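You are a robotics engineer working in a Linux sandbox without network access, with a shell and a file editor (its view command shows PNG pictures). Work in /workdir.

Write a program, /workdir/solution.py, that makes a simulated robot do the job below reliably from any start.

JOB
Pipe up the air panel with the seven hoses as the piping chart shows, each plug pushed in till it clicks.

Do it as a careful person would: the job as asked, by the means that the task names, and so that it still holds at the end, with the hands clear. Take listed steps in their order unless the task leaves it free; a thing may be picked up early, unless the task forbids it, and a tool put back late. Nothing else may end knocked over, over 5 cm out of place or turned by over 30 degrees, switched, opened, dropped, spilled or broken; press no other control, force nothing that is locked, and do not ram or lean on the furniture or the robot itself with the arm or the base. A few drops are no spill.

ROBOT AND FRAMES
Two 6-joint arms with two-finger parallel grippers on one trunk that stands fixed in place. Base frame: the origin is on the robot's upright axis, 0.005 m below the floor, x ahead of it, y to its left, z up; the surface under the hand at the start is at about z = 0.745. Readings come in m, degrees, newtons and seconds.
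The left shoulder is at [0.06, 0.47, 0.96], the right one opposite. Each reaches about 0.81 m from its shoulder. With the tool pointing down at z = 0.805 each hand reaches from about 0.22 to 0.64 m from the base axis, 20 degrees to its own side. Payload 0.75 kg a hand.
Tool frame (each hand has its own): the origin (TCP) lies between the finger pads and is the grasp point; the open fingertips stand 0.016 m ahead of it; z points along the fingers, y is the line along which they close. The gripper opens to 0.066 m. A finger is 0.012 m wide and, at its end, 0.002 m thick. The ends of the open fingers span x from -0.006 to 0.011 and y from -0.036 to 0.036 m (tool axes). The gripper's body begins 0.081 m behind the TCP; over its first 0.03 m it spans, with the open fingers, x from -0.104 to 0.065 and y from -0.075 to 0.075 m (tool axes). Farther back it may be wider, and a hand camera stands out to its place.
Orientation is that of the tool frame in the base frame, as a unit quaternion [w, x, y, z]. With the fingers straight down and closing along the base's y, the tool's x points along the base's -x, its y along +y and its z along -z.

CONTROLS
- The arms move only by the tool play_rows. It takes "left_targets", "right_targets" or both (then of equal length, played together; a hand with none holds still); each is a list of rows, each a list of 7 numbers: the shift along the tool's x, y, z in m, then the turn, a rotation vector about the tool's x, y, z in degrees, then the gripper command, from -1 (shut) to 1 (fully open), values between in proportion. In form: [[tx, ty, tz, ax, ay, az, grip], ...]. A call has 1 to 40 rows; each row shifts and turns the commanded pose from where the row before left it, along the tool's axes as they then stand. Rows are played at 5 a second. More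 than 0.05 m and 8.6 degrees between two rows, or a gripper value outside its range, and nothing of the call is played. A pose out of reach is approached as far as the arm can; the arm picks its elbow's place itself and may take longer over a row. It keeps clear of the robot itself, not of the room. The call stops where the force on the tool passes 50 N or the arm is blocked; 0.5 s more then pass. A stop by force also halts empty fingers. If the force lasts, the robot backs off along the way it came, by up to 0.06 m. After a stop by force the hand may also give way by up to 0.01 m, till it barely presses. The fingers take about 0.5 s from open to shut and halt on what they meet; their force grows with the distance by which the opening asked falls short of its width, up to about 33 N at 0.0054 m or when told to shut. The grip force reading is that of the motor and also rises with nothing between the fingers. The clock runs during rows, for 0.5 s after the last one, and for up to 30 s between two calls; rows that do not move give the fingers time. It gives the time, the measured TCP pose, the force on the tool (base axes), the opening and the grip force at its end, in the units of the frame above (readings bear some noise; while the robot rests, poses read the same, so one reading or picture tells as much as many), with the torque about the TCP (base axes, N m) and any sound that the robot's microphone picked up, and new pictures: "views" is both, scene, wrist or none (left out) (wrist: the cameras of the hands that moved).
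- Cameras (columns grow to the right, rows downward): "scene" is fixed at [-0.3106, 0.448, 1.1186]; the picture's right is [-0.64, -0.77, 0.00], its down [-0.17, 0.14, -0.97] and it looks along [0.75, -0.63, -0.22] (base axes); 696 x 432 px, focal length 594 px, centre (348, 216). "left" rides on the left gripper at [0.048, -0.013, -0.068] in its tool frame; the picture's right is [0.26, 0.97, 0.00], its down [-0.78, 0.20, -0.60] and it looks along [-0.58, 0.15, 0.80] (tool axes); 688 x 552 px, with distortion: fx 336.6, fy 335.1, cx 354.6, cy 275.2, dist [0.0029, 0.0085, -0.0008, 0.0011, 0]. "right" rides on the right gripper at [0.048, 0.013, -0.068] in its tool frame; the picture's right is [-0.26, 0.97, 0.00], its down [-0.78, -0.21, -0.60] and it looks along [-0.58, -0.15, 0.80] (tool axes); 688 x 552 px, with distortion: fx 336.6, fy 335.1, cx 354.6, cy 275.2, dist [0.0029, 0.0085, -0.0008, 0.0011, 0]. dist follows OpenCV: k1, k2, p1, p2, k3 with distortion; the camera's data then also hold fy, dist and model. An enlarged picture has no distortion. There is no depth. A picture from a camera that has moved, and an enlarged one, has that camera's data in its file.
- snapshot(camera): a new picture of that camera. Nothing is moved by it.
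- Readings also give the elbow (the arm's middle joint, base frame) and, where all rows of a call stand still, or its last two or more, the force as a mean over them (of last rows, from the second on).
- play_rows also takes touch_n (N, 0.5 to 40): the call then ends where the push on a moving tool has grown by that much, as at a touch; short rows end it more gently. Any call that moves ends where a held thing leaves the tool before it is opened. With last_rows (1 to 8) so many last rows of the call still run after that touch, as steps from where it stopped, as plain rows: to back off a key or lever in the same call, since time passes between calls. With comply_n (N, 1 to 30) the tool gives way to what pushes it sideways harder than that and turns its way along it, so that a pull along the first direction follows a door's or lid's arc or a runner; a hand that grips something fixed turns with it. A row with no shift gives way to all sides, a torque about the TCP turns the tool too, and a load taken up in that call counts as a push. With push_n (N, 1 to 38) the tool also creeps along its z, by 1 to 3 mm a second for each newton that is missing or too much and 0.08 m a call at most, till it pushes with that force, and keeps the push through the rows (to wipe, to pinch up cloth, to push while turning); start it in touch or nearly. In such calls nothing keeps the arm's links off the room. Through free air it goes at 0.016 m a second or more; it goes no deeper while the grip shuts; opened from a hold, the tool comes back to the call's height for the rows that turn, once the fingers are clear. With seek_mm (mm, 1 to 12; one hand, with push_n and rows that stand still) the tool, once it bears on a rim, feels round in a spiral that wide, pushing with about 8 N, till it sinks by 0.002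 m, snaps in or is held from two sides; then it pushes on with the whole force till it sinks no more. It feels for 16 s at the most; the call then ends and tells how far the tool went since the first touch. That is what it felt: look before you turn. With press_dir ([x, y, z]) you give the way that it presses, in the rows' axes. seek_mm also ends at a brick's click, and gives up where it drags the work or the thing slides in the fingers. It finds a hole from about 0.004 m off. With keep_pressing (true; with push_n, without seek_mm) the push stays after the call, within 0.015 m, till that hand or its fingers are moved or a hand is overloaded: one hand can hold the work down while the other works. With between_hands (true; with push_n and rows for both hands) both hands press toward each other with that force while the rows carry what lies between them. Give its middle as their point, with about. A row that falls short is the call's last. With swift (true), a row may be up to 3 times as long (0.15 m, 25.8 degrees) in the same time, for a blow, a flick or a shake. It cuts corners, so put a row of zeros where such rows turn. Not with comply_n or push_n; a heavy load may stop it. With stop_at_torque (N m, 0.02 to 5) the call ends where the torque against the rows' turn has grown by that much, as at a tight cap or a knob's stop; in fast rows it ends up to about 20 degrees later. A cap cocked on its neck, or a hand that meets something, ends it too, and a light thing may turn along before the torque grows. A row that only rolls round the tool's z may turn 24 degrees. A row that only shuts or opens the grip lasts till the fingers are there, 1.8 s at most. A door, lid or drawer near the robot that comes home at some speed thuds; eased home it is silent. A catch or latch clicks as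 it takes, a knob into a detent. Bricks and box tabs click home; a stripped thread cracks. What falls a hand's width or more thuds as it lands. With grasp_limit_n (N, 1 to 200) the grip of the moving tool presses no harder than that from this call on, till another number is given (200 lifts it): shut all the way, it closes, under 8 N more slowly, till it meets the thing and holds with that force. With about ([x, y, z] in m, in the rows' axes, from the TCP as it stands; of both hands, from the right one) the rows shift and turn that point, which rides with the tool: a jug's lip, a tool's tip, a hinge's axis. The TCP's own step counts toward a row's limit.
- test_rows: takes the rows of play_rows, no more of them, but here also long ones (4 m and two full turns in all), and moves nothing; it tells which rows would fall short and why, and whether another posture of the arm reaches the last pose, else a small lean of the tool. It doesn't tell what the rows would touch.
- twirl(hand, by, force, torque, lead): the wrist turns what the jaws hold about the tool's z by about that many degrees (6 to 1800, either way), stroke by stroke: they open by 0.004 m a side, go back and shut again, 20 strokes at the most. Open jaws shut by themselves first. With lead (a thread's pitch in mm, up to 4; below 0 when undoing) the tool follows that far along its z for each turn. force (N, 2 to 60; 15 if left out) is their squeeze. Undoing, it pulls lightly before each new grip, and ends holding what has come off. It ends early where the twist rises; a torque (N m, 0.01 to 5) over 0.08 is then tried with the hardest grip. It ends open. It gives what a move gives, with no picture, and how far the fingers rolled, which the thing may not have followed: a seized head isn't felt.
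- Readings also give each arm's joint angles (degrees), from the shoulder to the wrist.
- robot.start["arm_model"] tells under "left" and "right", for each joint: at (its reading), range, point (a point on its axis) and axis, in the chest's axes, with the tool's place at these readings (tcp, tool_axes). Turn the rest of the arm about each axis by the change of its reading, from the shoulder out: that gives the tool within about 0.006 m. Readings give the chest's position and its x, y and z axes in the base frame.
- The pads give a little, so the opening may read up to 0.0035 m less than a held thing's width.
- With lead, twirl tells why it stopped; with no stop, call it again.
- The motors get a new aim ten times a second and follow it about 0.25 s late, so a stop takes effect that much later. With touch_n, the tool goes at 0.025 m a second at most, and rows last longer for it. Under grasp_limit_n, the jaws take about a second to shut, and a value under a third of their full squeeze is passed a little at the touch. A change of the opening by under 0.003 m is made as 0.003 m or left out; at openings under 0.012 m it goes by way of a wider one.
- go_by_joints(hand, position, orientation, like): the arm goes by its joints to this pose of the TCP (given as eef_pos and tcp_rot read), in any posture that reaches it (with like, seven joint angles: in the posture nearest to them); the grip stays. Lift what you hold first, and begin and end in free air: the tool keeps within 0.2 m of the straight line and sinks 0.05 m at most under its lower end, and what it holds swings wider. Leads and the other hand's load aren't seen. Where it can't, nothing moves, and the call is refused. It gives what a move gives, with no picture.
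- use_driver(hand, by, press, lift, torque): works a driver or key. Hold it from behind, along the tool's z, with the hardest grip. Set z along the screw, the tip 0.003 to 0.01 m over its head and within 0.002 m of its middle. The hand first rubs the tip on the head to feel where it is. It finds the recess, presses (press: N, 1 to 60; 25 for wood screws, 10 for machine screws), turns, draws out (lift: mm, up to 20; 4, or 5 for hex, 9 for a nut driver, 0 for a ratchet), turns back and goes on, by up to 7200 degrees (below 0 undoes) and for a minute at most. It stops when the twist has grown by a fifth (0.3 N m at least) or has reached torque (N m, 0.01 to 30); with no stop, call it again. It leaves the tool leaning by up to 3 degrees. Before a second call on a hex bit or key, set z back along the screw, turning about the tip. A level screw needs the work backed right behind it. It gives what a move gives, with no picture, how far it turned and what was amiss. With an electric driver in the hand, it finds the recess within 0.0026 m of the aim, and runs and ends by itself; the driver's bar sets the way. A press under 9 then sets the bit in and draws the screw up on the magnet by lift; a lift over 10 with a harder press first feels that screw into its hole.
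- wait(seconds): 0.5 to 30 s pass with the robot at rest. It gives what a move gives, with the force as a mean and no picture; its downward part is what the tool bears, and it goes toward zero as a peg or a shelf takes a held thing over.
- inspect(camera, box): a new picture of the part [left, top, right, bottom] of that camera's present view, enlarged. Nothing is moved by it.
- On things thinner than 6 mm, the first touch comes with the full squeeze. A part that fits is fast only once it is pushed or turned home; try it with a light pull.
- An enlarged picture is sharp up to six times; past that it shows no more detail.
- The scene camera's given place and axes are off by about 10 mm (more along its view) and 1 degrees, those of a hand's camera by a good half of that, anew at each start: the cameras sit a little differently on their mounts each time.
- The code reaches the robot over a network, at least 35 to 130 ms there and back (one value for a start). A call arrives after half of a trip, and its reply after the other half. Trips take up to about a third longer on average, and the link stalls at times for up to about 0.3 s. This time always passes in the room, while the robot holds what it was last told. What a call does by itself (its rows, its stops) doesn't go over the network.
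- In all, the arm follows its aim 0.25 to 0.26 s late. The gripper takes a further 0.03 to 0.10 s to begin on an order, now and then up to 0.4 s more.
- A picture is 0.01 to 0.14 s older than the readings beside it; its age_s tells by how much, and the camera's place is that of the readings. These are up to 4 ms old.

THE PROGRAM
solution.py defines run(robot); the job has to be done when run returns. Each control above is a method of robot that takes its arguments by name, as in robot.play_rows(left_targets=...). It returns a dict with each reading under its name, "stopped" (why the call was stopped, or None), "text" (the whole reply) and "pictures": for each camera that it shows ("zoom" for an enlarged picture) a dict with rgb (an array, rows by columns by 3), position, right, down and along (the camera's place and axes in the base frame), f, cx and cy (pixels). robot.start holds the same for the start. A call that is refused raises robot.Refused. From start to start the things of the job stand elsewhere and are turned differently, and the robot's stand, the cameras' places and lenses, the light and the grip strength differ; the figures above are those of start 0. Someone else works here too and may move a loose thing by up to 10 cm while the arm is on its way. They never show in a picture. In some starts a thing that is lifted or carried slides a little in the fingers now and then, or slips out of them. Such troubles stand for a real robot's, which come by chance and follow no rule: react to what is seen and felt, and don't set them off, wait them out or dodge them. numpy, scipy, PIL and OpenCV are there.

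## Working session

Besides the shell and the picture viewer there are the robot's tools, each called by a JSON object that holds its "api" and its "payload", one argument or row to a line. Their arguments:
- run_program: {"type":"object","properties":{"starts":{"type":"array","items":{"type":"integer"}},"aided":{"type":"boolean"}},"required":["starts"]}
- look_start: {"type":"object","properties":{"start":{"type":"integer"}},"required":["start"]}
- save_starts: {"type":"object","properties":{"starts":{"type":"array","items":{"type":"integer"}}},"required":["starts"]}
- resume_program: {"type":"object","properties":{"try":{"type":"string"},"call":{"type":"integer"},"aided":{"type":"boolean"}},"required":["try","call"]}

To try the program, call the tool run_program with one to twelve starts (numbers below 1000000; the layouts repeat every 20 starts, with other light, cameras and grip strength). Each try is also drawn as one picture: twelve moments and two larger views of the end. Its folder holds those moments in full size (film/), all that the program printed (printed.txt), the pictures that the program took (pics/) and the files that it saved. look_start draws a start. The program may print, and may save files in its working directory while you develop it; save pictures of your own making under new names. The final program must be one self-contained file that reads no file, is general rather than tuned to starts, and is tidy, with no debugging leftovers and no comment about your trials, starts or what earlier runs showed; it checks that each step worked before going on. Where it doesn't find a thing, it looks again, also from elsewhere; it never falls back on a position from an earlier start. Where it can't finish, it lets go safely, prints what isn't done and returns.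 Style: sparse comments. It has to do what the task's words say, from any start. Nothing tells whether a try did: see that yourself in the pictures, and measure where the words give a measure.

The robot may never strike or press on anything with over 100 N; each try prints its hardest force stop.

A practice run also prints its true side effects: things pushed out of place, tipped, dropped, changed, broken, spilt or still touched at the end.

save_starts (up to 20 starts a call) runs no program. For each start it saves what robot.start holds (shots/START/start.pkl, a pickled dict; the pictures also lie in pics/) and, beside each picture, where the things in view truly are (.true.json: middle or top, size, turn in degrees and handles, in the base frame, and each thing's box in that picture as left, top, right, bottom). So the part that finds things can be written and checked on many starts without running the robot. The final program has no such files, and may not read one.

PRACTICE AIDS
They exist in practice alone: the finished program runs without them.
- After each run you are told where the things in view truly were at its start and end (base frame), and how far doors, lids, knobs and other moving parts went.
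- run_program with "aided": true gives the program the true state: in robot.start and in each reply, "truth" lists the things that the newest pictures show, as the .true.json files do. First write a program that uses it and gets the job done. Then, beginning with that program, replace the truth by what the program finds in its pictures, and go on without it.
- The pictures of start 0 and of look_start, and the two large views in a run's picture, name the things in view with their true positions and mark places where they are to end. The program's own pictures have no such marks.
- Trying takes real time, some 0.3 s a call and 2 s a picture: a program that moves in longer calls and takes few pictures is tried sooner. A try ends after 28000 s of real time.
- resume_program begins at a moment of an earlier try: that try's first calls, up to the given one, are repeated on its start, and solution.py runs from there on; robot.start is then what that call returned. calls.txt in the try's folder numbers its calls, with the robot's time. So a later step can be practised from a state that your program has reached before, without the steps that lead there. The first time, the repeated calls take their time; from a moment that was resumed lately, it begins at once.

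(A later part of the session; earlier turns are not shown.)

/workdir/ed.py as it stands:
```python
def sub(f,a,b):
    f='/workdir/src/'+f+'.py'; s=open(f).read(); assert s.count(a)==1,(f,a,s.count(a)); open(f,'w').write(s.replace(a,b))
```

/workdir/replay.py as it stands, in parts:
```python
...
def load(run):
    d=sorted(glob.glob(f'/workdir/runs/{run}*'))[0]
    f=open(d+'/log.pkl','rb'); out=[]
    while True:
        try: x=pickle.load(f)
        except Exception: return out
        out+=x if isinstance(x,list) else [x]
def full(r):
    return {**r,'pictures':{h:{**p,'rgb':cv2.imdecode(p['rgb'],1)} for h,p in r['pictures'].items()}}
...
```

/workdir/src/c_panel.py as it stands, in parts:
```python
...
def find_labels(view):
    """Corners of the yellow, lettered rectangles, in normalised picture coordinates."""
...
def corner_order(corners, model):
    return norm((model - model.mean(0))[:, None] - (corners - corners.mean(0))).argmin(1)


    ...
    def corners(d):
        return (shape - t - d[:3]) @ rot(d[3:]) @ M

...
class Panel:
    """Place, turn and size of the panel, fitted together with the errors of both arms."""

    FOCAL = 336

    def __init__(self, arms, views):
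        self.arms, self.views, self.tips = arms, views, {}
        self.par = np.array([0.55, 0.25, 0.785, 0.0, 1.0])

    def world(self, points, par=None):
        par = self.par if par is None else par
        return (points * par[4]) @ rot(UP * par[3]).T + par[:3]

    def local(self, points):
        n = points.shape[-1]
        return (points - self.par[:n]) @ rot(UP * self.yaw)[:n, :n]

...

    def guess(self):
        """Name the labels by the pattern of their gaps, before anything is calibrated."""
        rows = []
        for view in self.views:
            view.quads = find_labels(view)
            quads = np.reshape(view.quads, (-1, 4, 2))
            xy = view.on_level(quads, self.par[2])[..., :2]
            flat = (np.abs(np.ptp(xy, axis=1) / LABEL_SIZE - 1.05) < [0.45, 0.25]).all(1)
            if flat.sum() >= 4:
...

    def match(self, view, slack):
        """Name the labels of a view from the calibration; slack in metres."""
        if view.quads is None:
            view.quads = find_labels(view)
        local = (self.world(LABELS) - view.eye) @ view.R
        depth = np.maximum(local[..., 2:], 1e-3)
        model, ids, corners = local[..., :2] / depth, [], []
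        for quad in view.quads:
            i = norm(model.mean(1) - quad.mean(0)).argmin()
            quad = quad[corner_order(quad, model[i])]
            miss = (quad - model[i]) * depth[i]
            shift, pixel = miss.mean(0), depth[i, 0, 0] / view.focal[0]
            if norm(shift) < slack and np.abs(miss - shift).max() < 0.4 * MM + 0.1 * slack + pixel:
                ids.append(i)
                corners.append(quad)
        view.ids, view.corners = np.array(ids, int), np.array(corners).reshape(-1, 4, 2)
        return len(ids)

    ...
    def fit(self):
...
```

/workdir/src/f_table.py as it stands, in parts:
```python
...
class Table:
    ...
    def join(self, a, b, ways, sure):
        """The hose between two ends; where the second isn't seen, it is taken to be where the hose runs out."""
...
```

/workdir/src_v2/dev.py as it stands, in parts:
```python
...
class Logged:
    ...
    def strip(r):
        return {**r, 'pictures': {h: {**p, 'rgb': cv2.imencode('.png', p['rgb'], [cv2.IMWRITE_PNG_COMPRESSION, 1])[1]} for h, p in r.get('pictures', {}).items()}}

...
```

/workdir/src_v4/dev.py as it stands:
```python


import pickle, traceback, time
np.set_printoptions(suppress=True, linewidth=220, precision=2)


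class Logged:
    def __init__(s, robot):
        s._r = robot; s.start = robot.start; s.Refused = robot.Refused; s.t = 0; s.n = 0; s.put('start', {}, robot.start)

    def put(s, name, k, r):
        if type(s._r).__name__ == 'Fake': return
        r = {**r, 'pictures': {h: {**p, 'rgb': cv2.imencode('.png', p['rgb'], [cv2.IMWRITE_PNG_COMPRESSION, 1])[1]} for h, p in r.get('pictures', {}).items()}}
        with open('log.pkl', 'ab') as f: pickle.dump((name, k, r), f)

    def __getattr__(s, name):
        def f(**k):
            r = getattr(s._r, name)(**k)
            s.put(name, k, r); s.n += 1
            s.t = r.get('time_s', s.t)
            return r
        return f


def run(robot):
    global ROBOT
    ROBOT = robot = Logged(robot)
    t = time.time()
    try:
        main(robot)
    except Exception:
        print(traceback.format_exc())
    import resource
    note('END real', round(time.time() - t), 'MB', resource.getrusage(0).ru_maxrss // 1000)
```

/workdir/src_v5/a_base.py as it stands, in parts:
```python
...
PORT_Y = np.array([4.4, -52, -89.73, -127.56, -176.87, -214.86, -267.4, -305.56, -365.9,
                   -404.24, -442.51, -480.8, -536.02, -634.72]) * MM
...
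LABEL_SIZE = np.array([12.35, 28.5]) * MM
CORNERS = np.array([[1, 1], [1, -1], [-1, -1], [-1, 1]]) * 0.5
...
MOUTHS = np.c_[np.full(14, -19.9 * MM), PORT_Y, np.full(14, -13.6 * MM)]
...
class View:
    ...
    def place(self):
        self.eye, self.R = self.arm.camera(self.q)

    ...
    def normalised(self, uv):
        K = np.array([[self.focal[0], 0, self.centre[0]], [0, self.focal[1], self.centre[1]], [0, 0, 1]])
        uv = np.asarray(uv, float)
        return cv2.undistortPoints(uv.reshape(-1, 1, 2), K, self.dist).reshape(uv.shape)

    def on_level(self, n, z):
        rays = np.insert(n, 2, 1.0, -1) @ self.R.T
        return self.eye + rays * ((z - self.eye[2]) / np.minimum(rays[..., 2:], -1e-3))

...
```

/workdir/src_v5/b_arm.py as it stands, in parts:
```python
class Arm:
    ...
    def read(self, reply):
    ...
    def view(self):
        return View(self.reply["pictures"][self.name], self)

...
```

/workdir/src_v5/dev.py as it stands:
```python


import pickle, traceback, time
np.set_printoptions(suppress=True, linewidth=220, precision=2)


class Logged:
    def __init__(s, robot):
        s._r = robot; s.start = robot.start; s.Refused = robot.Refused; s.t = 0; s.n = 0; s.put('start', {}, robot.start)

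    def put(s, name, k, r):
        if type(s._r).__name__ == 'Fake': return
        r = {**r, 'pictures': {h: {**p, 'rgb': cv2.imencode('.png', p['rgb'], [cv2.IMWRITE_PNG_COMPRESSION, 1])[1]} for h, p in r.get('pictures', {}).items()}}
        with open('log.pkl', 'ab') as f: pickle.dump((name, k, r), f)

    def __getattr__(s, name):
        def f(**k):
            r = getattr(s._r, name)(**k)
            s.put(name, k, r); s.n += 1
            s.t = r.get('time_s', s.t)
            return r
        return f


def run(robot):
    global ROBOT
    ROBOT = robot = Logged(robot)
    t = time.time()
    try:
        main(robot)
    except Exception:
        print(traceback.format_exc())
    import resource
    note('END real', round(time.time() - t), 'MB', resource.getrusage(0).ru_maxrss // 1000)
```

```bash
cd /workdir && python - <<'EOF'
import glob,re,numpy as np
for f in sorted(glob.glob('runs/02[1278]_start*/dbg.txt')):
    arm=None;d={'left':[],'right':[]};pan=''
    for l in open(f):
        if l.startswith('panel'): pan=l.strip()[6:]
        if l.startswith('STEP'): arm='left' if ' left' in l else 'right'
        m=re.search(r'loose \[([^\]]*)\] turn (\S+) tilt (\S+) q (\S+)',l)
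        if m: d[arm].append([*map(float,m.group(1).split()),float(m.group(3)),float(m.group(4))])
    o=''
    for a in d:
        x=np.array(d[a]).reshape(-1,5)
        if len(x): o+=' | %s n%2d xy %.1f %.1f z %.1f %.1f q %.2f'%(a[0],len(x),np.median(np.hypot(x[:,0],x[:,1])),np.hypot(x[:,0],x[:,1]).max(),np.median(x[:,2]),abs(x[:,2]).max(),x[:,4].min())
    print(f[5:16],re.sub(' +',' ',pan),o)
EOF
cat src/g_plan.py
```

```text
021_start12 [544.61 444.3 789.39 5.95 99.78]  | l n10 xy 3.4 4.7 z -0.4 2.5 q 0.93 | r n 4 xy 2.5 3.2 z -0.7 1.9 q 0.91
021_start14 [556.56 172.98 780.93 -5.17 100.49]  | l n 4 xy 2.2 4.8 z -1.5 1.9 q 0.91 | r n10 xy 2.2 2.8 z 0.4 0.5 q 0.89
021_start15 [536.6 461.44 783.03 7.45 96.97]  | l n13 xy 3.1 4.6 z -0.5 1.4 q 0.89 | r n 4 xy 3.4 4.2 z 0.3 1.3 q 0.89
021_start16 [583.08 228.95 780.9 -3.21 96.89]  | l n 7 xy 1.9 3.2 z -1.0 1.9 q 0.89 | r n 9 xy 3.4 4.9 z 0.0 1.1 q 0.00
021_start17 [563.77 407.76 778.09 1.98 97.22]  | l n 9 xy 1.8 4.1 z -0.3 1.2 q 0.89 | r n 5 xy 2.1 2.9 z 0.4 0.9 q 0.91
021_start18 [592.31 403.33 792.8 0.95 101.75]  | l n 9 xy 2.3 4.1 z -1.0 2.7 q 0.91 | r n 6 xy 2.0 4.1 z -0.2 2.8 q 0.55
021_start19 [581.52 420.8 788.48 2.35 101.67]  | l n11 xy 3.5 6.3 z 0.4 1.8 q 0.91 | r n 6 xy 1.9 3.9 z 0.9 1.8 q 0.91
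021_start20 [525.79 157.36 794.78 -1.08 104. ]  | l n 4 xy 3.1 5.7 z 0.2 0.7 q 0.91 | r n13 xy 2.4 4.9 z -0.2 2.8 q 0.48
021_start22 [585.87 403.77 788.62 1.54 103.28]  | l n10 xy 2.7 4.5 z -0.6 2.5 q 0.89 | r n 6 xy 3.8 6.5 z 0.5 1.5 q 0.59
022_start27 [566.05 213.05 776.59 1.82 101.14]  | l n 5 xy 2.5 5.3 z -0.0 0.6 q 0.95 | r n 9 xy 3.1 4.7 z 0.7 1.3 q 0.95
022_start29 [532.16 479.87 789.53 7.38 102.58]  | l n11 xy 2.4 5.3 z -1.6 3.5 q 0.84 | r n 4 xy 4.1 5.8 z -1.2 1.6 q 0.93
022_start33 [560. 424.71 782.2 2.98 96.68]  | l n13 xy 1.5 5.4 z -0.1 2.4 q 0.91 | r n 4 xy 1.7 3.3 z -0.0 0.7 q 0.91
022_start35 [536.72 459.87 785.54 7.16 96.86]  | l n13 xy 1.5 4.8 z 0.0 1.3 q 0.86 | r n 4 xy 1.9 2.9 z 0.1 0.4 q 0.93
022_start37 [562.62 408.76 778.52 2.26 97.29]  | l n10 xy 1.3 4.1 z -0.8 1.6 q 0.93 | r n 4 xy 2.7 5.0 z -0.6 1.0 q 0.91
022_start38 [591.66 404.35 790.24 1.09 101.77]  | l n11 xy 2.9 9.7 z -0.4 1.2 q 0.18 | r n 6 xy 1.9 2.4 z 0.3 0.6 q 0.93
022_start39 [581.41 420.75 787.62 2.39 101.6 ]  | l n10 xy 2.9 6.4 z 0.3 2.9 q 0.95 | r n 4 xy 2.6 5.5 z 0.1 1.9 q 0.82
022_start40 [527.53 156.35 795.04 -1.25 104.08]  | l n 4 xy 3.5 3.9 z -0.3 0.9 q 0.93 | r n10 xy 2.2 3.7 z -0.2 1.5 q 0.93
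022_start42 [586.06 402.24 790.2 1.24 103.18]  | l n11 xy 2.6 4.3 z -0.3 1.2 q 0.93 | r n 6 xy 4.0 6.0 z -0.1 1.3 q 0.91
027_start21 [575.28 444. 792.59 2.87 102.48]  | l n29 xy 1.9 3.6 z -1.4 3.2 q 0.68 | r n 5 xy 2.7 3.2 z -0.9 1.2 q 0.91
027_start23 [582.95 210.63 782.3 1.73 103.85]  | l n 6 xy 1.8 2.2 z -1.2 1.5 q 0.89 | r n11 xy 2.4 4.9 z 1.1 1.5 q 0.91
027_start24 [597.48 368.72 779.57 -1.59 99.41]  | l n 9 xy 2.4 4.8 z -1.2 2.0 q 0.95 | r n 6 xy 2.7 3.2 z -1.1 1.5 q 0.91
027_start25 [545.7 375.03 783.93 4.66 99.8 ]  | l n 8 xy 3.8 6.3 z -0.5 2.1 q 0.91 | r n 7 xy 3.5 5.1 z 1.0 3.9 q 0.68
027_start26 [539.37 114.4 787.24 -4.42 102.95]  | l n 7 xy 2.1 2.9 z 0.5 4.3 q 0.84 | r n10 xy 2.2 2.4 z 0.1 0.7 q 0.84
027_start28 [561.19 358.47 794.2 2.51 99.29]  | l n 9 xy 3.7 5.1 z -1.3 2.0 q 0.91 | r n 8 xy 2.5 5.2 z -0.3 1.9 q 0.86
027_start30 [588.5 188.6 792.71 0.86 100.42]  | l n 4 xy 2.5 3.9 z -0.8 1.0 q 0.95 | r n10 xy 3.2 5.1 z 0.6 1.4 q 0.93
027_start31 [554.65 227.83 785.04 4.3 97.71]  | l n 5 xy 1.9 4.0 z -1.1 1.7 q 0.93 | r n11 xy 2.3 4.4 z 0.1 2.0 q 0.82
027_start32 [540.97 445.02 790.65 6.25 99.79]  | l n10 xy 2.5 4.5 z -0.6 2.0 q 0.93 | r n 5 xy 1.8 3.5 z -0.4 2.0 q 0.91
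028_start15 [536.37 459.52 784.67 7.17 96.8 ]  | l n11 xy 1.6 3.3 z -0.6 1.2 q 0.87 | r n 4 xy 2.8 3.5 z 0.6 0.7 q 0.89
028_start21 [575.54 443.22 792.63 2.8 102.46]  | l n10 xy 1.3 3.8 z -1.2 3.9 q 0.85 | r n 5 xy 1.6 3.3 z -1.0 1.1 q 0.91
028_start34 [554.81 175.14 783.24 -4.88 100.63]  | l n 4 xy 2.1 3.1 z -2.0 2.6 q 0.91 | r n10 xy 1.8 4.4 z -0.0 1.2 q 0.94
028_start36 [583.93 227.71 780.54 -3.37 96.72]  | l n 7 xy 2.4 5.2 z -0.9 1.8 q 0.81 | r n 9 xy 3.4 5.0 z -0.5 1.1 q 0.04
028_start41 [574.55 443.9 792.4 2.9 102.39]  | l n10 xy 1.6 3.9 z -0.6 1.6 q 0.89 | r n 4 xy 1.8 4.5 z -0.9 1.6 q 0.85
028_start43 [582.91 208.83 783.1 1.54 103.63]  | l n 6 xy 2.5 4.5 z -1.0 1.4 q 0.91 | r n10 xy 2.6 3.6 z 0.9 1.4 q 0.89


Shift = namedtuple("Shift", "arm plug point R radius target turned height")
Connect = namedtuple("Connect", "arm plug port pitch roll opening")
CARRY, DRAG = 0.085, 0.034


def grip_point(centre, R, radius):
    """TCP place for taking a lying round thing as deep as the table allows."""
    p = centre - R @ [1 * MM, 0, 12 * MM]
    lowest = p[..., 2] + (R[..., 2, :] @ fingers(2 * radius).reshape(-1, 3).T).min(-1)
    return p + R[..., 2] * (np.maximum(0, centre[..., 2] - radius - lowest) / R[..., 2, 2])[..., None]


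def usual_roll(arm, point):
    return -arm.side * np.clip(30 - 90 * point[1] * arm.side, 0, 30)


def reach_cost(arm, p, R):
    room = arm.chain.solve(p, R)[1]
    return np.where(room > 0.06, (np.maximum(0, 0.35 - room) / 0.25) ** 2, np.inf)


def ramp(value, start, full):
    return np.clip((value - start) / (full - start), 0, 1)


class Reach:
    """What it costs each arm to take a plug from the table and to push it into a port."""

    PITCHES, ROLLS = np.array([10, 15, 20, 25, 30]), np.array([0, -8, 8, -15, 15])
    HAND = np.vstack([*fingers(0.024), np.transpose(grid([-0.03, 0.065], [-0.075, 0.075], [-0.081])), [0.07, 0, -0.05]])
    FIRST, CELL, COUNT = np.array([0.2, -0.76, -np.pi]), np.array([0.03, 0.04, np.pi / 9]), (16, 39, 19)

    def __init__(self, arms, table):
        self.arms, self.table, self.panel, self.failed = arms, table, table.panel, []
        self.pushes = {(arm, port): self.push_costs(arm, port) for arm in arms for port in PARTNER}
        x, y, angle = (self.FIRST + self.CELL * np.argwhere(np.ones(self.COUNT))).T
        centres, R = np.c_[x, y, np.full(len(x), self.panel.table + SLEEVE_R)], tool_axes(np.degrees(angle), 17)
        self.grips = {arm: self.grip_costs(arm, centres, R, SLEEVE_R).clip(0, 9).reshape(self.COUNT) for arm in arms}

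    def push_costs(self, arm, port):
        point = self.table.seat(port)
        pitch, roll = grid(self.PITCHES, -arm.side * np.arange(0, 41, 8))
        R = tool_axes(np.degrees(self.panel.yaw), pitch, roll)
        cost = reach_cost(arm, point - 0.012 * R[..., 2], R) + ((roll - usual_roll(arm, point)) / 15) ** 2
        lever = abs(np.cross(point - arm.chain.shoulder, self.panel.inward)[2])
        return cost.reshape(len(self.PITCHES), -1).min(1) + (max(0, lever - 0.4) / 0.07) ** 2

    def push(self, arm, port):
        return self.pushes[arm, port] + 1.5 * min(2, self.failed.count((arm, port)))

    def grip_costs(self, arm, centre, R, radius):
        p = grip_point(centre, R, radius)
        x, y, z = np.moveaxis(self.panel.local(p[..., None, :] + self.HAND @ np.swapaxes(R, -1, -2)), -1, 0)
        hits = (x > -0.022) & (y < 0.06) & (y > -0.76) & (z < np.where(y > -0.03, 0.05, 0.02))
        at_trunk = np.minimum(norm(p[..., :2]), norm((p - 0.1 * R[..., 2])[..., :2])) < 0.265
        return np.where(hits.any(-1) | at_trunk | self.meets_plug(p, R, radius), np.inf, reach_cost(arm, p, R))

    def meets_plug(self, p, R, radius):
        """Whether the fingers, which thicken toward the hand, would meet a plug that sits in its port."""
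        plugs = np.reshape([self.table.seat(port) - out * self.panel.inward
                            for port in self.table.filled for out in (0, SLEEVE_HALF)], (-1, 3))
        x, y, z = np.moveaxis((plugs - p[..., None, :]) @ R, -1, 0)
        return ((np.abs(x) < 0.016 - 0.3 * z) & (np.abs(y) < radius + 0.02 - 0.47 * z)).any(-1)

    def way(self, plug, port):
        """The best way to take a plug to a port: (cost, arm, pitch, roll)."""
        pitch, roll = grid(self.PITCHES, self.ROLLS)
        R, ways = tool_axes(np.degrees(plug.angle), pitch, roll), []
        for arm in self.arms:
            cost = (np.repeat(self.push(arm, port), len(self.ROLLS)) + self.grip_costs(arm, plug.centre, R, SLEEVE_R)
                    + (roll / 11) ** 2 + ((pitch - 15) / 14) ** 2 + (roll * pitch / 210) ** 2)
            ways.append((cost.min(), arm, pitch[cost.argmin()], roll[cost.argmin()]))
        return min(ways, key=lambda way: way[0])

    def estimate(self, places, angles, port):
        """The same roughly, for many places; where no arm can do it, nearer to the port is better."""
        cells = ((np.c_[places, wrap(angles)] - self.FIRST) / self.CELL).T
        cost = np.min([ndi.map_coordinates(self.grips[arm], cells, order=1, cval=9) + self.push(arm, port).min()
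                       for arm in self.arms], axis=0)
        return 0.3 * np.minimum(cost, 7) + ramp(cost, 4.5, 7) * (3 + 25 * norm(places - self.table.seat(port)[:2]))


class Planner:
    """Chooses the next step. A hose is laid only over hoses that it won't trap, and a plug is carried
    only where its hose won't hook another; till then hoses are shifted on the table."""

    def __init__(self, arms, table):
        self.arms, self.table, self.panel, self.reach = arms, table, table.panel, Reach(arms, table)
        self.tried, self.shifts = [], []
        self.loops = {}
        for colour, a, b in CHART:
            self.loops[a] = self.loops[b] = table.outline(table.loop(colour, (a, b)))

    def failures(self, point):
        return sum(norm(spot[:2] - point[:2]) < 0.015 for spot in self.tried)

    def assign(self):
        """Give each unfinished hose its ports, so that it will lie without a twist."""
        hoses = [hose for hose in self.table.hoses if hose.free]
        vacant = [(colour, pair) for colour, *pair in CHART if not any(port in self.table.filled for port in pair)]
        for hose in sorted(hoses, key=lambda hose: -hose.line[:, 1].mean()):
            a, b = (end.port for end in hose.ends)
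            if len(hose.free) == 2:
                pair = vacant.pop([colour for colour, _ in vacant].index(hose.colour))[1]
                hose.ports = pair if hose.turning(self.panel.yaw) > 0 else pair[::-1]
            else:
                hose.ports = [PARTNER[b], b] if a is None else [a, PARTNER[a]]
        return hoses

    def snag(self, hose, lines, outline, margin, crossings=None):
        """How badly a hose in these courses is held under another that one of its plugs has to cross."""
        part = np.linspace(0, 1, Hose.POINTS)
        depth = np.min([np.abs(part + k) for k in hose.free], axis=0)
        gaps = self.table.sample(outline, lines, 1.0)
        if crossings is not None and len(hose.free) == 1:
            gaps[..., depth > depth[crossings].max() + 0.05] = 1.0
        routes = [lines[..., k, None, :] * part[:, None] + self.table.seat(hose.ports[k])[:2] * (1 - part[:, None])
                  for k in hose.free]
        crossed = np.abs(self.table.sample(outline, np.concatenate(routes, -2), 1.0)).min(-1) < margin
        touching = np.abs(gaps) < margin
        return (crossed & touching.any(-1)) * (3.5 + 3 * (touching * depth).max(-1) + 6 * (gaps < margin).mean(-1))

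    def badness(self, hose, lines, angles, snares, room, stuck):
        """How ill a hose in these courses lies for being plugged in."""
        table, local = self.table, self.panel.local(lines)
        cost = sum(weight * self.snag(hose, lines, *snare) for weight, *snare in snares)
        cost = cost + 4 * (table.sample(room, lines, 1.0) < 7 * MM).mean(-1)
        cost = cost + 25 * np.maximum(0, -0.33 - local[..., 0].min(-1))
        cost = cost + 2 * ramp((local[:, 0, 1] - local[:, -1, 1]) * np.sign(hose.ports[1] - hose.ports[0]), 0.02, -0.01)
        for k in hose.free:
            place, (x, y) = lines[:, k], local[:, k].T
            rest = lines[:, :-12] if k else lines[:, 12:]
            gap = np.minimum(table.sample(room, place), norm(rest - place[:, None]).min(-1) - 3 * MM)
            outside = np.maximum.reduce([0 * x, -0.28 - x, y - 0.16, -0.82 - y, np.abs(place[:, 1]) - 0.66])
            cost = (cost + 4 * ramp(gap, 0.028, 0.012) + 3 * ramp(x, -0.085, -0.04) + 200 * outside
                    + self.reach.estimate(place, angles[k], hose.ports[k]))
        if stuck:
            cost = cost + 5 * ramp(norm(lines[:, stuck] - hose.line[stuck]).max(1), 0.04, 0.01)
        return cost

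    def holds(self, hose):
        """The best place for each arm to take hold of each part of a hose: (cost, index, arm, point, R, radius)."""
        table, last, places, best = self.table, Hose.POINTS - 1, [], {}
        for k in hose.free:
            plug = hose.ends[k]
            places += [(0.06 * abs(d), -k * last, plug.along(d * MM), plug.angle, radius)
                       for d, radius in ((0, SLEEVE_R), (-7, SLEEVE_R), (7, SLEEVE_R), (23, STEM_R)) if plug.score]
        for i in range(3 if 0 in hose.free else 15, last - (2 if -1 in hose.free else 14)):
            point, angle = np.r_[hose.line[i], self.panel.table + HOSE_R], bearing(hose.line[i + 1] - hose.line[i - 1])
            shows = table.sample(table.scores[COLOURS.index(hose.colour)], point[None])[0] > 0.3
            if shows and self.panel.local(point)[0] > -0.315:
                places += [(0.7, i, point, angle + turn, HOSE_R) for turn in (0, np.pi)]
        pitch, roll = grid([0, 10, 20, 30], [0, -8, 8])
        for cost, i, point, angle, radius in places:
            inner = radius / MM + 3.5
            cost += (12 * table.crowding(point, angle, inner, inner + 5) + 3 * self.failures(point)
                     + 1.5 * table.crowding(point, angle, inner + 6, inner + 12)
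                     + 1.5 * self.shifts.count((hose.colour, radius)))
            R = tool_axes(np.degrees(angle), pitch, roll)
            for arm in self.arms:
                costs = cost + self.reach.grip_costs(arm, point, R, radius) + (pitch / 25) ** 2 + (roll / 10) ** 2
                part = arm, i if radius > HOSE_R else -1 - i // 6
                if costs.min() < best.get(part, (np.inf,))[0]:
                    best[part] = costs.min(), i, arm, point, R[costs.argmin()], radius
        return best.values()

    @staticmethod
    def dragged(hose, i, travel):
        """Roughly the courses of a hose after one of its points has been moved, and the strain on it."""
        lines, strain = hose.line + travel[:, None], np.zeros(len(travel))
        for k, side in ((0, np.arange(i, -1, -1)), (-1, np.arange(i, Hose.POINTS))):
            length, chord = hose.length * (len(side) - 1) / (Hose.POINTS - 1), norm(hose.line[i] - hose.line[k])
            if length:
                span = hose.line[i] + travel - hose.line[k]
                excess = np.maximum(0, norm(span) - max(chord, min(0.95 * length, 0.1 + 0.33 * length)))
                follow = unit(span) * excess[:, None] * (k in hose.free)
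                lines[:, side] += np.linspace(0, 1, len(side))[:, None] * (follow - travel)[:, None]
                strain += 20 * np.maximum(0, travel @ unit(hose.line[side[:8][-1]] - hose.line[i]) - 0.4 * norm(travel))
                strain += 400 * np.maximum(0, norm(span) - max(chord, 0.8 * length)) * (k not in hose.free)
        return lines, strain

    def shift(self, hose, snares, stuck):
        """The move that most betters how a hose lies, and by how much it does."""
        table, room, found = self.table, self.table.room(hose), []
        travel = np.transpose(grid(*[np.arange(-0.3, 0.301, 0.015)] * 2))
        travel = travel[(norm(travel) > 0.025) & (norm(travel) < 0.31)]
        for cost, i, arm, point, R, radius in self.holds(hose):
            lines, strain = self.dragged(hose, i, travel)
            angles = [bearing(lines[:, 0] - lines[:, 2]), bearing(lines[:, -1] - lines[:, -3])]
            plug, turned = None, R
            if radius > HOSE_R:
                plug, angles[i > 0] = hose.ends[i > 0], np.full(len(travel), self.panel.yaw)
                turned = rot(UP * (self.panel.yaw - plug.angle)) @ R
            targets = point + np.c_[travel, np.zeros(len(travel))]
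            routes = point[:2] + np.linspace(0, 1, 30)[:, None, None] * travel
            blocked = table.sample(room, routes).min(0) < radius + 5 * MM
            after = self.badness(hose, lines, angles, snares, room, stuck)
            for other in hose.covers:
                after = after + 6 * (np.abs(table.sample(table.outline(other.line), routes, 1.0)).min(0) < 6 * MM)
            total = (after + cost + strain + 7 * norm(travel) + (0.5 if plug else 3) * blocked
                     + 3 * ramp(table.sample(room, targets), 0.02, 0.01)
                     + 200 * np.maximum(0, np.abs(self.panel.local(targets)[:, 0] + 0.21) - 0.14)
                     + self.reach.grip_costs(arm, targets, np.tile(turned, (len(targets), 1, 1)), radius))
            k = total.argmin()
            found.append((total[k], after[k] + 0.5 * cost,
                          Shift(arm, plug, point, R, radius, targets[k], turned, CARRY if blocked[k] else DRAG)))
            GUESS[total[k]] = lines[k]  # dbg
        total, after, move = min(found, key=lambda f: f[0], default=(np.inf, 0, None))
        now = self.badness(hose, hose.line[None], [np.array([end.angle]) for end in hose.ends], snares, room, stuck)[0]
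        note('  consider', hose.colour, hose.ports, 'now %.1f after %.1f total %.1f' % (now, after, total)); GUESS['best'] = GUESS.get(total)  # dbg
        return (move, now - after) if np.isfinite(total) else (None, -np.inf)

    def connection(self, hose, k):
        """The step that plugs in one end as it lies, and its cost; None if the fingers can't get at it."""
        table, plug, port = self.table, hose.ends[k], hose.ports[k]
        cost, arm, pitch, roll = self.reach.way(plug, port)
        near, wide = (table.crowding(plug.centre, plug.angle, *strip) for strip in ((10, 14), (15, 19)))
        if not plug.score or near > max(0.4, 0.2 + 0.1 * len(self.shifts)) or cost > 7:
            return None
        cost = 0.3 * cost + 3 * near + 0.5 * wide + 2 * self.failures(plug.centre)
        if len(hose.free) == 2:
            here, mate, seat = self.panel.local(np.array([plug.centre, hose.ends[-1 - k].centre, table.seat(port)]))
            aside = (mate[1] - seat[1]) * np.sign(port - PARTNER[port])
            cost += 1.5 * ramp(aside, 0.035, 0) + 4 * ramp(aside, 0.005, -0.02)
            cost += 0.8 * ramp(mate[0] + 0.5 * (seat[0] - here[0]), -0.08, -0.03)
        return cost, Connect(arm, plug, port, pitch, roll, 0.025 if wide < 0.3 else 0.021)

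    def choose(self):
        """The hose to work on and the next step, or None."""
        hoses, options = self.assign(), []
        snares = {hose: {other: (1, self.table.outline(other.line), 0.012, at) for other, at in hose.covers.items()}
                  for hose in hoses}
        caught = {hose: {other: self.snag(hose, hose.line, *snare[1:]) for other, snare in snares[hose].items()}
                  for hose in hoses}
        harm = {(a, b): self.snag(b, b.line, self.loops[a.ports[0]], 0.016) * (len(a.free) == 2)
                for a, b in itertools.permutations(hoses, 2)}
        before = {(a, b): harm[a, b] + caught[a].get(b, 0) + (b in a.covers) + 6 * (len(a.free) > len(b.free))
                  for a, b in harm}
        orders = sorted(((sum(before[pair] for pair in itertools.combinations(order, 2)), order)
                         for order in itertools.permutations(hoses)), key=lambda o: o[0])
        for hose in hoses:
            base = next(cost for cost, order in orders if order[0] is hose) - orders[0][0]
            base += 12 * ramp(hose.sure, 10, 0) * (len(hose.free) == 1)
            trouble = sum(caught[hose].values()) + sum(harm[hose, other] for other in hoses if other is not hose)
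            steps = {k: self.connection(hose, k) for k in hose.free}
            options += [(base + trouble + step[0], hose, step[1]) for step in steps.values() if step]
            stuck = [k for k in hose.free if not steps[k] or self.failures(hose.ends[k].centre)]
            base += 2.5 + 1.2 * len(self.shifts)
            if stuck or any(caught[hose].values()):
                spent = sum(norm(hose.line - spot[:2]).min() < 0.015 for spot in self.tried)
                options.append((base + 0.5 + 0.7 * spent, hose, (list(snares[hose].values()), stuck)))
            ahead = 1, self.loops[hose.ports[0]], 0.022
            options += [(base, other, ([ahead, *snares[other].values()], []))
                        for other in hoses if harm.get((hose, other))]
        options.sort(key=lambda o: o[0])
        note('  order', [h.ports for h in orders[0][1]], 'options', [(round(float(o[0]), 1), o[2].port if isinstance(o[2], Connect) else o[1].ports) for o in options[:5]])  # dbg
        for _, hose, step in options:
            if not isinstance(step, Connect):
                later = [(0.3, self.loops[other.ports[0]], 0.018) for other in orders[0][1][:orders[0][1].index(hose)]]
                stuck = step[1]
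                step, gain = self.shift(hose, step[0] + later, stuck)
                if gain < (-8 if stuck else 0.7):
                    continue
            self.shifts = [] if isinstance(step, Connect) else self.shifts + [(hose.colour, step.radius)]
            return hose, step
        return None
```

```bash
cd /workdir && cat src/i_ins.py; cat ed.py
```

```text
class Insertion:
    """Brings a held plug to its port, finds the bore and pushes till it clicks.
    hold is the plug's middle and axis in tool axes."""

    AIMS = np.array([(0, 0.5), (0, 1), (0, -1), (1.6, 0.7), (-1.6, 0.7), (0, 2.6)]) * MM
    WIGGLE = [(0, 1), (0, 3.5), (-3, 1.5), (0, -1.5), (3, 1.5), (0, 5)]
    WAIST_TORQUE = 9.2

    def __init__(self, hand, colour, port, hold):
        self.hand, self.arm, self.panel = hand, hand.arm, hand.panel
        self.colour, self.port, self.hold = colour, port, hold
        self.axes, self.mouth = rot(UP * self.panel.yaw), self.panel.mouth(port)
        self.arm.clicked, self.roll, self.aside = False, 0.0, 0.0
        self.choose_roll()

    def tip(self):
        """The stem's end against the mouth: depth, across and up."""
        p, R = self.arm.pose()
        return (p + R @ (self.hold[0] + self.hold[1] * STEM_END * self.panel.scale) - self.mouth) @ self.axes

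    def pose(self, depth, offset=(0, 0)):
        centre, axis = self.hold
        across = unit(np.array([0, 1.0, 0]) - axis * axis[1])
        R = self.axes @ rot([np.radians(self.roll), 0, 0]) @ np.array([axis, across, np.cross(axis, across)])
        return self.mouth + self.axes @ [depth - STEM_END * self.panel.scale, *offset] - R @ centre, R

    def choose_roll(self):
        costs, usual = {}, usual_roll(self.arm, self.mouth)
        for roll in -self.arm.side * np.arange(0.0, 43, 6):
            self.roll = roll
            costs[roll] = reach_cost(self.arm, *self.pose(0.014)) + ((roll - usual) / 15) ** 2
        self.roll = min(costs, key=costs.get)
        need(np.isfinite(costs[self.roll]) and 0 < self.hold[1][2] < 0.65, "the plug sits askew in the fingers")

    def aim(self):
        """Measure plug and bore in one picture; gives the line of sight to the bore.
        If a finger hides the bore, the next look is from farther aside."""
        arm, inward = self.arm, self.panel.inward
        need(arm.approach(*self.pose(-9 * MM, (self.aside, 0)), inward, within=2.5 * MM, views="wrist"),
             "can't get before the port")
        self.hold, view = self.hand.measure_held(self.colour, self.hold)
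        seen = fit_bore(view, self.mouth, inward, self.panel.scale)
        note('  roll', self.roll, 'bore', None if seen is None else (seen - self.panel.mouth(self.port)) @ self.axes * 1000); draw(view, 'b')  # dbg
        if seen is None:
            self.aside = -10 * MM * arm.side - self.aside
        else:
            self.mouth = seen
        self.choose_roll()
        return unit(self.mouth - view.eye)

    def press(self, force, depth, offset):
        """Command as far beyond a pose as the joints give under this force (port axes). Where the
        first joint would give too much, it is eased by leaning on the bore's wall."""
        arm, point = self.arm, self.mouth + 4 * MM * self.panel.inward
        levers = np.cross(point - arm.chain.shoulder, self.axes.T)[:, 2]
        excess = levers @ force - np.clip(levers @ force, -self.WAIST_TORQUE, self.WAIST_TORQUE)
        bend = arm.bend(self.axes @ (force - np.array([0, excess / levers[1], 0])), point)
        goal = arm.goal(*self.pose(depth, offset))
        done = goal is not None and arm.send(arm.sweep(goal + arm.lead * [0, 1, 1, 1, 1, 1] + bend, 0.35))
        note('   F', force[0], self.tip() * 1000, force[1:], round(excess, 1), arm.reply[arm.name + '_force'], 'click' * arm.clicked, (arm.reply['stopped'] or '')[25:80])  # dbg
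        return done

    def ease(self):
        self.arm.send(self.arm.sweep(self.arm.q, 0.6))

    def try_bore(self, aim):
        arm = self.arm
        need(arm.approach(*self.pose(-1.5 * MM, aim), self.panel.inward, 6 * MM), "can't line the plug up")
        need(arm.opening > 9 * MM, "the plug has left the fingers")
        note('  peck', aim * 1000, self.tip() * 1000, end=' ')  # dbg
        need(arm.advance(self.panel.inward * (5 * MM - self.tip()[0]), 4), "stopped at the port")
        touch = self.tip()
        note(touch * 1000)  # dbg
        depths = [touch[0]]
        for force in (7, 11, 13):
            need(self.press([force, 0, 1], depths[-1] + 1 * MM, touch[1:]), "stopped at the port")
            depths.append(self.tip()[0])
            if depths[-1] < 2.3 * MM or norm(self.tip()[1:]) > 3.4 * MM:
                break
            if depths[-1] > min(5.3 * MM, depths[1] + 1.1 * MM):
                return True
            if len(depths) > 2 and depths[-1] - depths[-2] < 0.4 * MM:
                break
        return arm.clicked

    def enter(self):
        self.hand.carry(*self.pose(-0.022), CARRY)
        for aim in self.AIMS:
            sight = self.aim()
            if self.try_bore(aim):
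                return
            # The touch on the ring tells how far along the line of sight the mouth lies.
            if norm(self.tip()[1:]) < 3 * MM:
                self.mouth = self.mouth + sight * np.clip(self.tip()[0] - 1.3 * MM, -2 * MM, 2 * MM)
            self.ease()
            need(self.arm.move(*self.pose(-7 * MM, self.tip()[1:]), 0.2), "lost the plug at the port")
        raise Trouble("the plug doesn't find the bore")

    def push(self, most):
        """Push ever harder, wiggling so that the stem can't bind, till it clicks or the fingers slide."""
        offset = self.tip()[1:]
        for force, wiggle in zip([11, 14, *range(16, most)], itertools.cycle(self.WIGGLE)):
            tip = self.tip()
            slid = tip[0] > 0.0175 or norm(tip[1:] - offset) > 3.5 * MM
            if self.arm.clicked or slid or not self.press([force, *wiggle], min(tip[0] + 2 * MM, 0.014), offset):
                break
        self.ease()
def sub(f,a,b):
    f='/workdir/src/'+f+'.py'; s=open(f).read(); assert s.count(a)==1,(f,a,s.count(a)); open(f,'w').write(s.replace(a,b))
```

```bash
cd /workdir && python - <<'EOF'
from ed import sub
s=open('src/c_panel.py').read()
a=s.index('    def guess(self):'); b=s.index('    def match(self, view, slack):')
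new='''    def flat_labels(self, view):
        """The labels of a view that lie flat, their corners' places, and their gaps to those of each pattern."""
        quads = np.reshape(find_labels(view), (-1, 4, 2))
        xy = view.on_level(quads, self.par[2])[..., :2]
        flat = (np.abs(np.ptp(xy, axis=1) / LABEL_SIZE - 1.05) < [0.45, 0.25]).all(1)
        return quads[flat], xy[flat], np.abs(self.PATTERNS[..., None] - xy[flat, :, 1].mean(1))

    @staticmethod
    def likeness(gaps):
        return np.maximum(0, 1 - (gaps.min(-2) / 0.006) ** 2).sum(-1)

    def guess(self):
        """Find the row of labels by the pattern of their gaps, before anything is calibrated."""
        votes = sum(ndi.maximum_filter(self.likeness(self.flat_labels(view)[2]), (21, 13)) for view in self.views)
        i, j = np.unravel_index(ndi.gaussian_filter(votes, 3).argmax(), votes.shape)
        self.par[[1, 4]] = self.MIDDLES[i] - PORT_Y.mean() * self.GAINS[j], self.GAINS[j]
        named = [view for view in self.views if self.recognise(view)]
        if len({i for view in named for i in view.ids}) < 8:
            return False
        places = np.concatenate([view.on_level(view.corners, self.par[2]).mean(1) for view in named])
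        slope, self.par[0] = np.polyfit(PORT_Y[np.concatenate([view.ids for view in named])], places[:, 0], 1)
        self.par[3] = -slope
        self.fit()
        return True

    def recognise(self, view):
        """Name the labels of a view by their pattern, unless another naming fits nearly as well."""
        quads, xy, gaps = self.flat_labels(view)
        if len(quads) < 4:
            return False
        near = np.abs(self.MIDDLES[:, None] - self.world(MOUTHS.mean(0))[1]) < 0.07
        score, names = self.likeness(gaps) * near, gaps.argmin(2)
        best = np.unravel_index(score.argmax(), score.shape)
        x = self.local(xy.mean(1))[:, 0]
        keep = np.flatnonzero((gaps[best].min(0) < 0.007) & (np.abs(x - np.median(x)) < 0.04))
        if len(keep) < 4 or (score * (names != names[best])[..., keep].all(-1)).max() > score[best] - 0.7:
            return False
        view.ids = names[best][keep]
        view.corners = np.array([quads[k, corner_order(xy[k], CORNERS * LABEL_SIZE)] for k in keep])
        return True

'''
s=s[:a]+new+s[b:]
s=s.replace('''    FOCAL = 336

''','''    FOCAL = 336
    MIDDLES, GAINS = np.arange(-0.4, 0.4, 0.002), np.arange(0.85, 1.2, 0.01)
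    PATTERNS = MIDDLES[:, None, None] + GAINS[:, None] * (PORT_Y - PORT_Y.mean())

''')
open('src/c_panel.py','w').write(s)
EOF
grep -n "quads" src/*.py | grep -v c_panel; ls runs/*/log.pkl | cut -d/ -f2 | tr '\n' ' '; df -h /workdir | tail -1
```

```text
src/a_base.py:174:        self.ids, self.corners, self.quads = np.zeros(0, int), np.zeros((0, 4, 2)), None
src/z_cal.py:10:        print([(list(map(int, v.ids)), len(v.quads)) for v in panel.views if v.arm is arm])
020_start1 020_start10 020_start11 020_start3 020_start4 020_start5 020_start6 020_start8 020_start9 021_start12 021_start14 021_start15 021_start16 021_start17 021_start18 021_start19 021_start20 021_start22 022_start27 022_start29 022_start33 022_start35 022_start37 022_start38 022_start39 022_start40 022_start42 023_start39 024_start39 025_start39 026_start1 026_start3 027_start21 027_start23 027_start24 027_start25 027_start26 027_start28 027_start30 027_start31 027_start32 028_start15 028_start21 028_start34 028_start36 028_start41 028_start43 030_start609 030_start811 /dev/vda        252G   15G   67G  19% /
```

```bash
cd /workdir && python - <<'EOF'
from ed import sub
sub('c_panel','''    """Corners of the yellow, lettered rectangles, in normalised picture coordinates."""
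''','''    """Corners of the yellow, lettered rectangles, in normalised picture coordinates."""
    if view.quads is not None:
        return view.quads
''')
sub('c_panel','''            found.append(view.normalised(quad))
    return found''','''            found.append(view.normalised(quad))
    view.quads = np.reshape(found, (-1, 4, 2))
    return view.quads''')
sub('c_panel','quads = np.reshape(find_labels(view), (-1, 4, 2))','quads = find_labels(view)')
sub('c_panel','''        if view.quads is None:
            view.quads = find_labels(view)
''','')
sub('c_panel','for quad in view.quads:','for quad in find_labels(view):')
sub('c_panel','max_nfev=15','max_nfev=40')
EOF
cat > t_rec.py <<'EOF'
import sys, numpy as np, pickle, os
from replay import *
def build(d):
    src=''.join(open(f).read() for f in sorted(glob.glob(d+'/[a-j]_*.py'))+['src/y_dbg.py','src/y_map.py','src/dev.py'])
    g={};exec(src,g);g['note']=lambda *a,**k:None;return g
g=build('src')
Arm,View,Panel=g['Arm'],g['View'],g['Panel']
os.chdir('/workdir/tmp')
out={}
for d in sorted(glob.glob('/workdir/runs/0[23]*/log.pkl')):
    run=d.split('/')[-2]
    if run[:3] in('023','024','025','026'): continue
    f=open(d,'rb');log=[]
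    while len(log)<70:
        try: log.append(pickle.load(f))
        except EOFError: break
    class Rb: start=full(log[0][2])
    arms=[Arm(Rb,'left'),Arm(Rb,'right')];views=[]
    for n,k,r in log[1:]:
        if n=='inspect': break
        r=full(r)
        for a in arms:
            if a.name in r['pictures']:
                a.read(r)
                if a.opening>0.06:
                    v=a.view();g['find_labels'](v);views.append((a.name,v.q,v.quads,{**r['pictures'][a.name],'rgb':None}))
    st={**Rb.start,'pictures':{h:{**p,'rgb':None} for h,p in Rb.start['pictures'].items()}}
    out[run]=(st,views)
pickle.dump(out,open('/workdir/calviews.pkl','wb'))
print(len(out))
EOF
time python t_rec.py
```

```text
Traceback (most recent call last):
  File "/workdir/t_rec.py", line 17, in <module>
    class Rb: start=full(log[0][2])
  File "/workdir/t_rec.py", line 17, in Rb
    class Rb: start=full(log[0][2])
                    ~~~~^^^^^^^^^^^
  File "/workdir/replay.py", line 10, in full
    return {**r,'pictures':{h:{**p,'rgb':cv2.imdecode(p['rgb'],1)} for h,p in r['pictures'].items()}}
           ^^^^^^^^^^^^^^^^^^^^^^^^^^^^^^^^^^^^^^^^^^^^^^^^^^^^^^^^^^^^^^^^^^^^^^^^^^^^^^^^^^^^^^^^^^
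TypeError: 'tuple' object is not a mapping

real	0m0.593s
user	0m0.505s
sys	0m0.120s
```

```bash
cd /workdir && sed -i 's/try: log.append(pickle.load(f))/try: x=pickle.load(f); log+=x if isinstance(x,list) else [x]/' t_rec.py && time python t_rec.py && cat > t_rec2.py <<'EOF'
import sys, numpy as np, pickle, os, glob
def build(d):
    src=''.join(open(f).read() for f in sorted(glob.glob('/workdir/'+d+'/[a-j]_*.py'))+['/workdir/src/y_dbg.py','/workdir/src/y_map.py','/workdir/src/dev.py'])
    g={};exec(src,g);g['note']=lambda *a,**k:None;return g
g=build('src')
Arm,View,Panel=g['Arm'],g['View'],g['Panel']
D=pickle.load(open('/workdir/calviews.pkl','rb'))
blank=np.zeros((552,688,3),np.uint8)
def mk(run):
    st,vs=D[run]
    class Rb: start=st
    arms={n:Arm(Rb,n) for n in('left','right')};views=[]
    for n,q,quads,p in vs:
        a=arms[n];a.q=q;v=View({**p,'rgb':blank},a);v.quads=quads;views.append(v)
    return list(arms.values()),views
if __name__=='__main__':
  ref={}
  for run in D:
    arms,views=mk(run)
    P=Panel(arms,views[:8]);ok=P.guess();p0=P.par.copy()
    first=[(v.ids.copy(),v.corners.copy()) for v in views[:8]]
    ns=[sum(len(v.ids)>0 for v in views[:8] if v.arm is a) for a in arms]
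    for v in views[8:]:
        P.views.append(v);v.place()
        if not P.recognise(v) and v.arm.par.any(): P.match(v,0.014)
        first.append((v.ids.copy(),v.corners.copy()))
        if len(v.ids) and sum(len(w.ids)>0 for w in P.views if w.arm is v.arm)<7: P.fit()
    for s in(.014,.008,.004):
        P.fit()
        for v in views:P.match(v,s)
    r=P.fit()
    wrong=sum(any(i!=j and abs(c.mean(0)-d.mean(0)).max()<1e-6 for i,c in zip(*f) for j,d in zip(v.ids,v.corners)) for f,v in zip(first,views))
    print(run,ok,ns,'wrong',wrong,(p0-P.par)*[1000,1000,1000,57.3,100],round(r,2),[(sum(len(v.ids)>0 for v in views[8:] if v.arm is a),sum(v.arm is a for v in views[8:]),sum(len(v.ids) for v in views if v.arm is a)) for a in arms])
    ref[run]=(P.par,[a.par for a in arms],[(v.ids,v.corners) for v in views])
  pickle.dump(ref,open('/workdir/calref.pkl','wb'))
  A=np.array([p for r in ref.values() for p in r[1]])/Arm.SPREAD
  print(A.mean(0));print(A.std(0))
EOF
time python t_rec2.py
```

```text
44
020_start1 True [4, 1] wrong 1 [-24.25   2.77   5.63   0.89  -0.71] 0.42 [(18, 18, 80), (9, 9, 35)]
020_start10 True [1, 3] wrong 0 [-7.63 -3.27  1.54 -0.33 -0.89] 0.42 [(10, 11, 45), (16, 16, 76)]
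020_start11 True [2, 3] wrong 0 [-4.98 -0.23  4.43  0.52  0.23] 0.37 [(14, 15, 60), (15, 15, 71)]
020_start3 True [2, 3] wrong 0 [-13.98   0.11   7.25   0.36  -0.36] 0.48 [(11, 11, 52), (15, 15, 68)]
020_start4 True [3, 2] wrong 0 [-8.92  1.82  3.66  0.22  0.12] 0.5 [(17, 19, 75), (11, 11, 51)]
020_start5 True [3, 2] wrong 0 [-13.14   7.12   9.42   0.69   0.39] 0.49 [(16, 16, 79), (12, 12, 57)]
020_start6 True [1, 3] wrong 1 [ -5.39  -1.18 -19.87  -0.26  -0.63] 0.44 [(9, 9, 40), (19, 19, 71)]
020_start8 True [3, 1] wrong 0 [-15.4    4.84  -8.8    1.05   0.42] 0.43 [(16, 16, 73), (12, 12, 51)]
020_start9 True [4, 1] wrong 0 [-25.48   9.11   4.29   1.73  -1.89] 0.49 [(20, 21, 92), (7, 7, 29)]
021_start12 True [3, 1] wrong 0 [-13.18   1.15   1.68   0.98  -0.46] 0.54 [(18, 18, 81), (10, 10, 41)]
021_start14 True [1, 3] wrong 0 [-13.32 -10.66  13.07  -1.1   -1.49] 0.49 [(11, 11, 52), (16, 16, 75)]
021_start15 True [3, 1] wrong 0 [-5.2   1.65  4.05 -0.14 -0.45] 0.55 [(18, 18, 75), (8, 8, 34)]
021_start16 True [2, 3] wrong 0 [-15.05  -0.57   0.48   0.28  -0.14] 0.41 [(12, 12, 59), (15, 15, 72)]
021_start17 True [3, 1] wrong 0 [-13.65   0.93   7.42   0.64  -0.12] 0.41 [(18, 18, 95), (9, 9, 40)]
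021_start18 True [3, 2] wrong 0 [-3.83  6.04 -7.09  0.1   0.05] 0.5 [(16, 16, 64), (9, 9, 38)]
021_start19 True [2, 2] wrong 0 [-4.31 -3.34 -1.1  -0.06 -0.03] 0.41 [(20, 20, 93), (8, 8, 34)]
021_start20 True [1, 3] wrong 0 [-6.96  6.9   2.09  0.84  0.18] 0.46 [(10, 10, 42), (18, 18, 77)]
021_start22 True [3, 1] wrong 0 [-13.03   2.85   5.62   1.24  -0.18] 0.42 [(19, 19, 101), (12, 12, 50)]
022_start27 True [2, 3] wrong 0 [-7.56  7.13 -5.7   1.13 -0.1 ] 0.43 [(12, 12, 53), (16, 16, 61)]
022_start29 True [4, 0] wrong 0 [-18.79   2.51   1.35   1.12  -1.53] 0.54 [(23, 25, 97), (7, 7, 33)]
022_start33 True [3, 1] wrong 0 [-13.34   4.52   0.65  -0.15  -0.17] 0.42 [(18, 18, 76), (10, 10, 49)]
022_start35 True [3, 1] wrong 1 [-7.57  2.23 10.13  0.53 -0.37] 0.42 [(18, 18, 85), (8, 8, 34)]
022_start37 True [3, 1] wrong 0 [ -7.41   9.4  -11.63   0.9    0.01] 0.43 [(18, 18, 80), (10, 10, 43)]
022_start38 True [3, 1] wrong 0 [-5.11 -3.44 -4.29  0.11 -0.26] 0.38 [(17, 17, 72), (8, 8, 33)]
022_start39 True [2, 2] wrong 0 [-0.4   0.74  0.16 -0.26 -0.03] 0.45 [(20, 20, 93), (8, 8, 37)]
022_start40 True [1, 3] wrong 0 [-8.21  2.2   0.89  0.5  -0.32] 0.37 [(10, 10, 47), (17, 18, 73)]
022_start42 True [3, 2] wrong 1 [ -9.8    7.12 -13.03  -0.32   0.15] 0.43 [(19, 19, 83), (11, 11, 44)]
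027_start21 True [3, 1] wrong 2 [-20.08   5.56  -1.16   0.53  -0.68] 0.43 [(18, 18, 78), (8, 8, 28)]
027_start23 True [2, 3] wrong 0 [-9.47  2.43  0.17  0.66 -0.18] 0.46 [(11, 11, 46), (16, 16, 69)]
027_start24 True [3, 1] wrong 0 [-12.18  -2.51 -10.04   0.12  -0.54] 0.53 [(18, 19, 71), (11, 11, 54)]
027_start25 True [3, 2] wrong 0 [-18.51   2.98  -6.9    0.77   0.08] 0.44 [(16, 16, 65), (12, 12, 54)]
027_start26 True [1, 4] wrong 0 [-9.53 -3.67 12.92  0.04 -1.27] 0.35 [(9, 9, 44), (19, 19, 80)]
027_start28 True [3, 2] wrong 0 [-10.19   7.7   -5.25   0.02   0.25] 0.48 [(16, 16, 66), (11, 11, 45)]
027_start30 True [2, 3] wrong 0 [-9.38  3.55 -0.94  0.59  0.33] 0.42 [(13, 14, 61), (16, 16, 70)]
027_start31 True [2, 3] wrong 0 [-10.48  -0.28   3.     0.45   0.12] 0.47 [(12, 12, 63), (16, 16, 71)]
027_start32 True [3, 1] wrong 0 [-6.82 -4.56 -2.1   0.24 -0.23] 0.41 [(18, 18, 79), (10, 10, 41)]
028_start15 True [3, 1] wrong 0 [-3.83  6.57 -0.74  0.32 -0.  ] 0.57 [(18, 18, 77), (8, 8, 35)]
028_start21 True [3, 1] wrong 2 [-20.1    4.84  -0.59   0.55  -0.74] 0.43 [(18, 18, 79), (8, 8, 27)]
028_start34 True [1, 3] wrong 0 [-11.86   5.71 -23.33   0.37  -0.28] 0.42 [(11, 11, 49), (17, 17, 67)]
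028_start36 True [2, 3] wrong 0 [-14.19   3.8   -2.56   0.61   0.25] 0.56 [(12, 12, 53), (15, 15, 67)]
028_start41 True [4, 1] wrong 0 [-20.2    1.94   9.66   0.43  -0.84] 0.4 [(18, 18, 87), (8, 8, 29)]
028_start43 True [2, 3] wrong 0 [-10.16  -1.06   6.89   0.39   0.16] 0.5 [(11, 11, 52), (15, 15, 67)]
030_start609 True [4, 0] wrong 0 [-20.58  10.38   4.86   1.67  -2.25] 0.57 [(18, 18, 79), (6, 6, 27)]
030_start811 True [2, 3] wrong 0 [-15.37  11.8   -5.17   0.8    0.41] 0.4 [(12, 12, 57), (14, 14, 68)]
[-0.04 -0.03 -0.64  0.06  0.06 -0.   -0.   -0.2   1.72  0.24  0.02  0.02 -0.02 -0.07 -0.18  0.04 -0.01 -0.06  0.55]
[0.38 0.41 0.49 0.9  0.67 0.77 0.   0.25 1.07 0.66 0.45 0.5  0.7  0.54 0.88 0.52 0.54 0.22 0.19]
real	1m4.415s
user	1m2.241s
sys	0m1.457s

real	2m16.490s
user	4m24.817s
sys	0m0.132s
```

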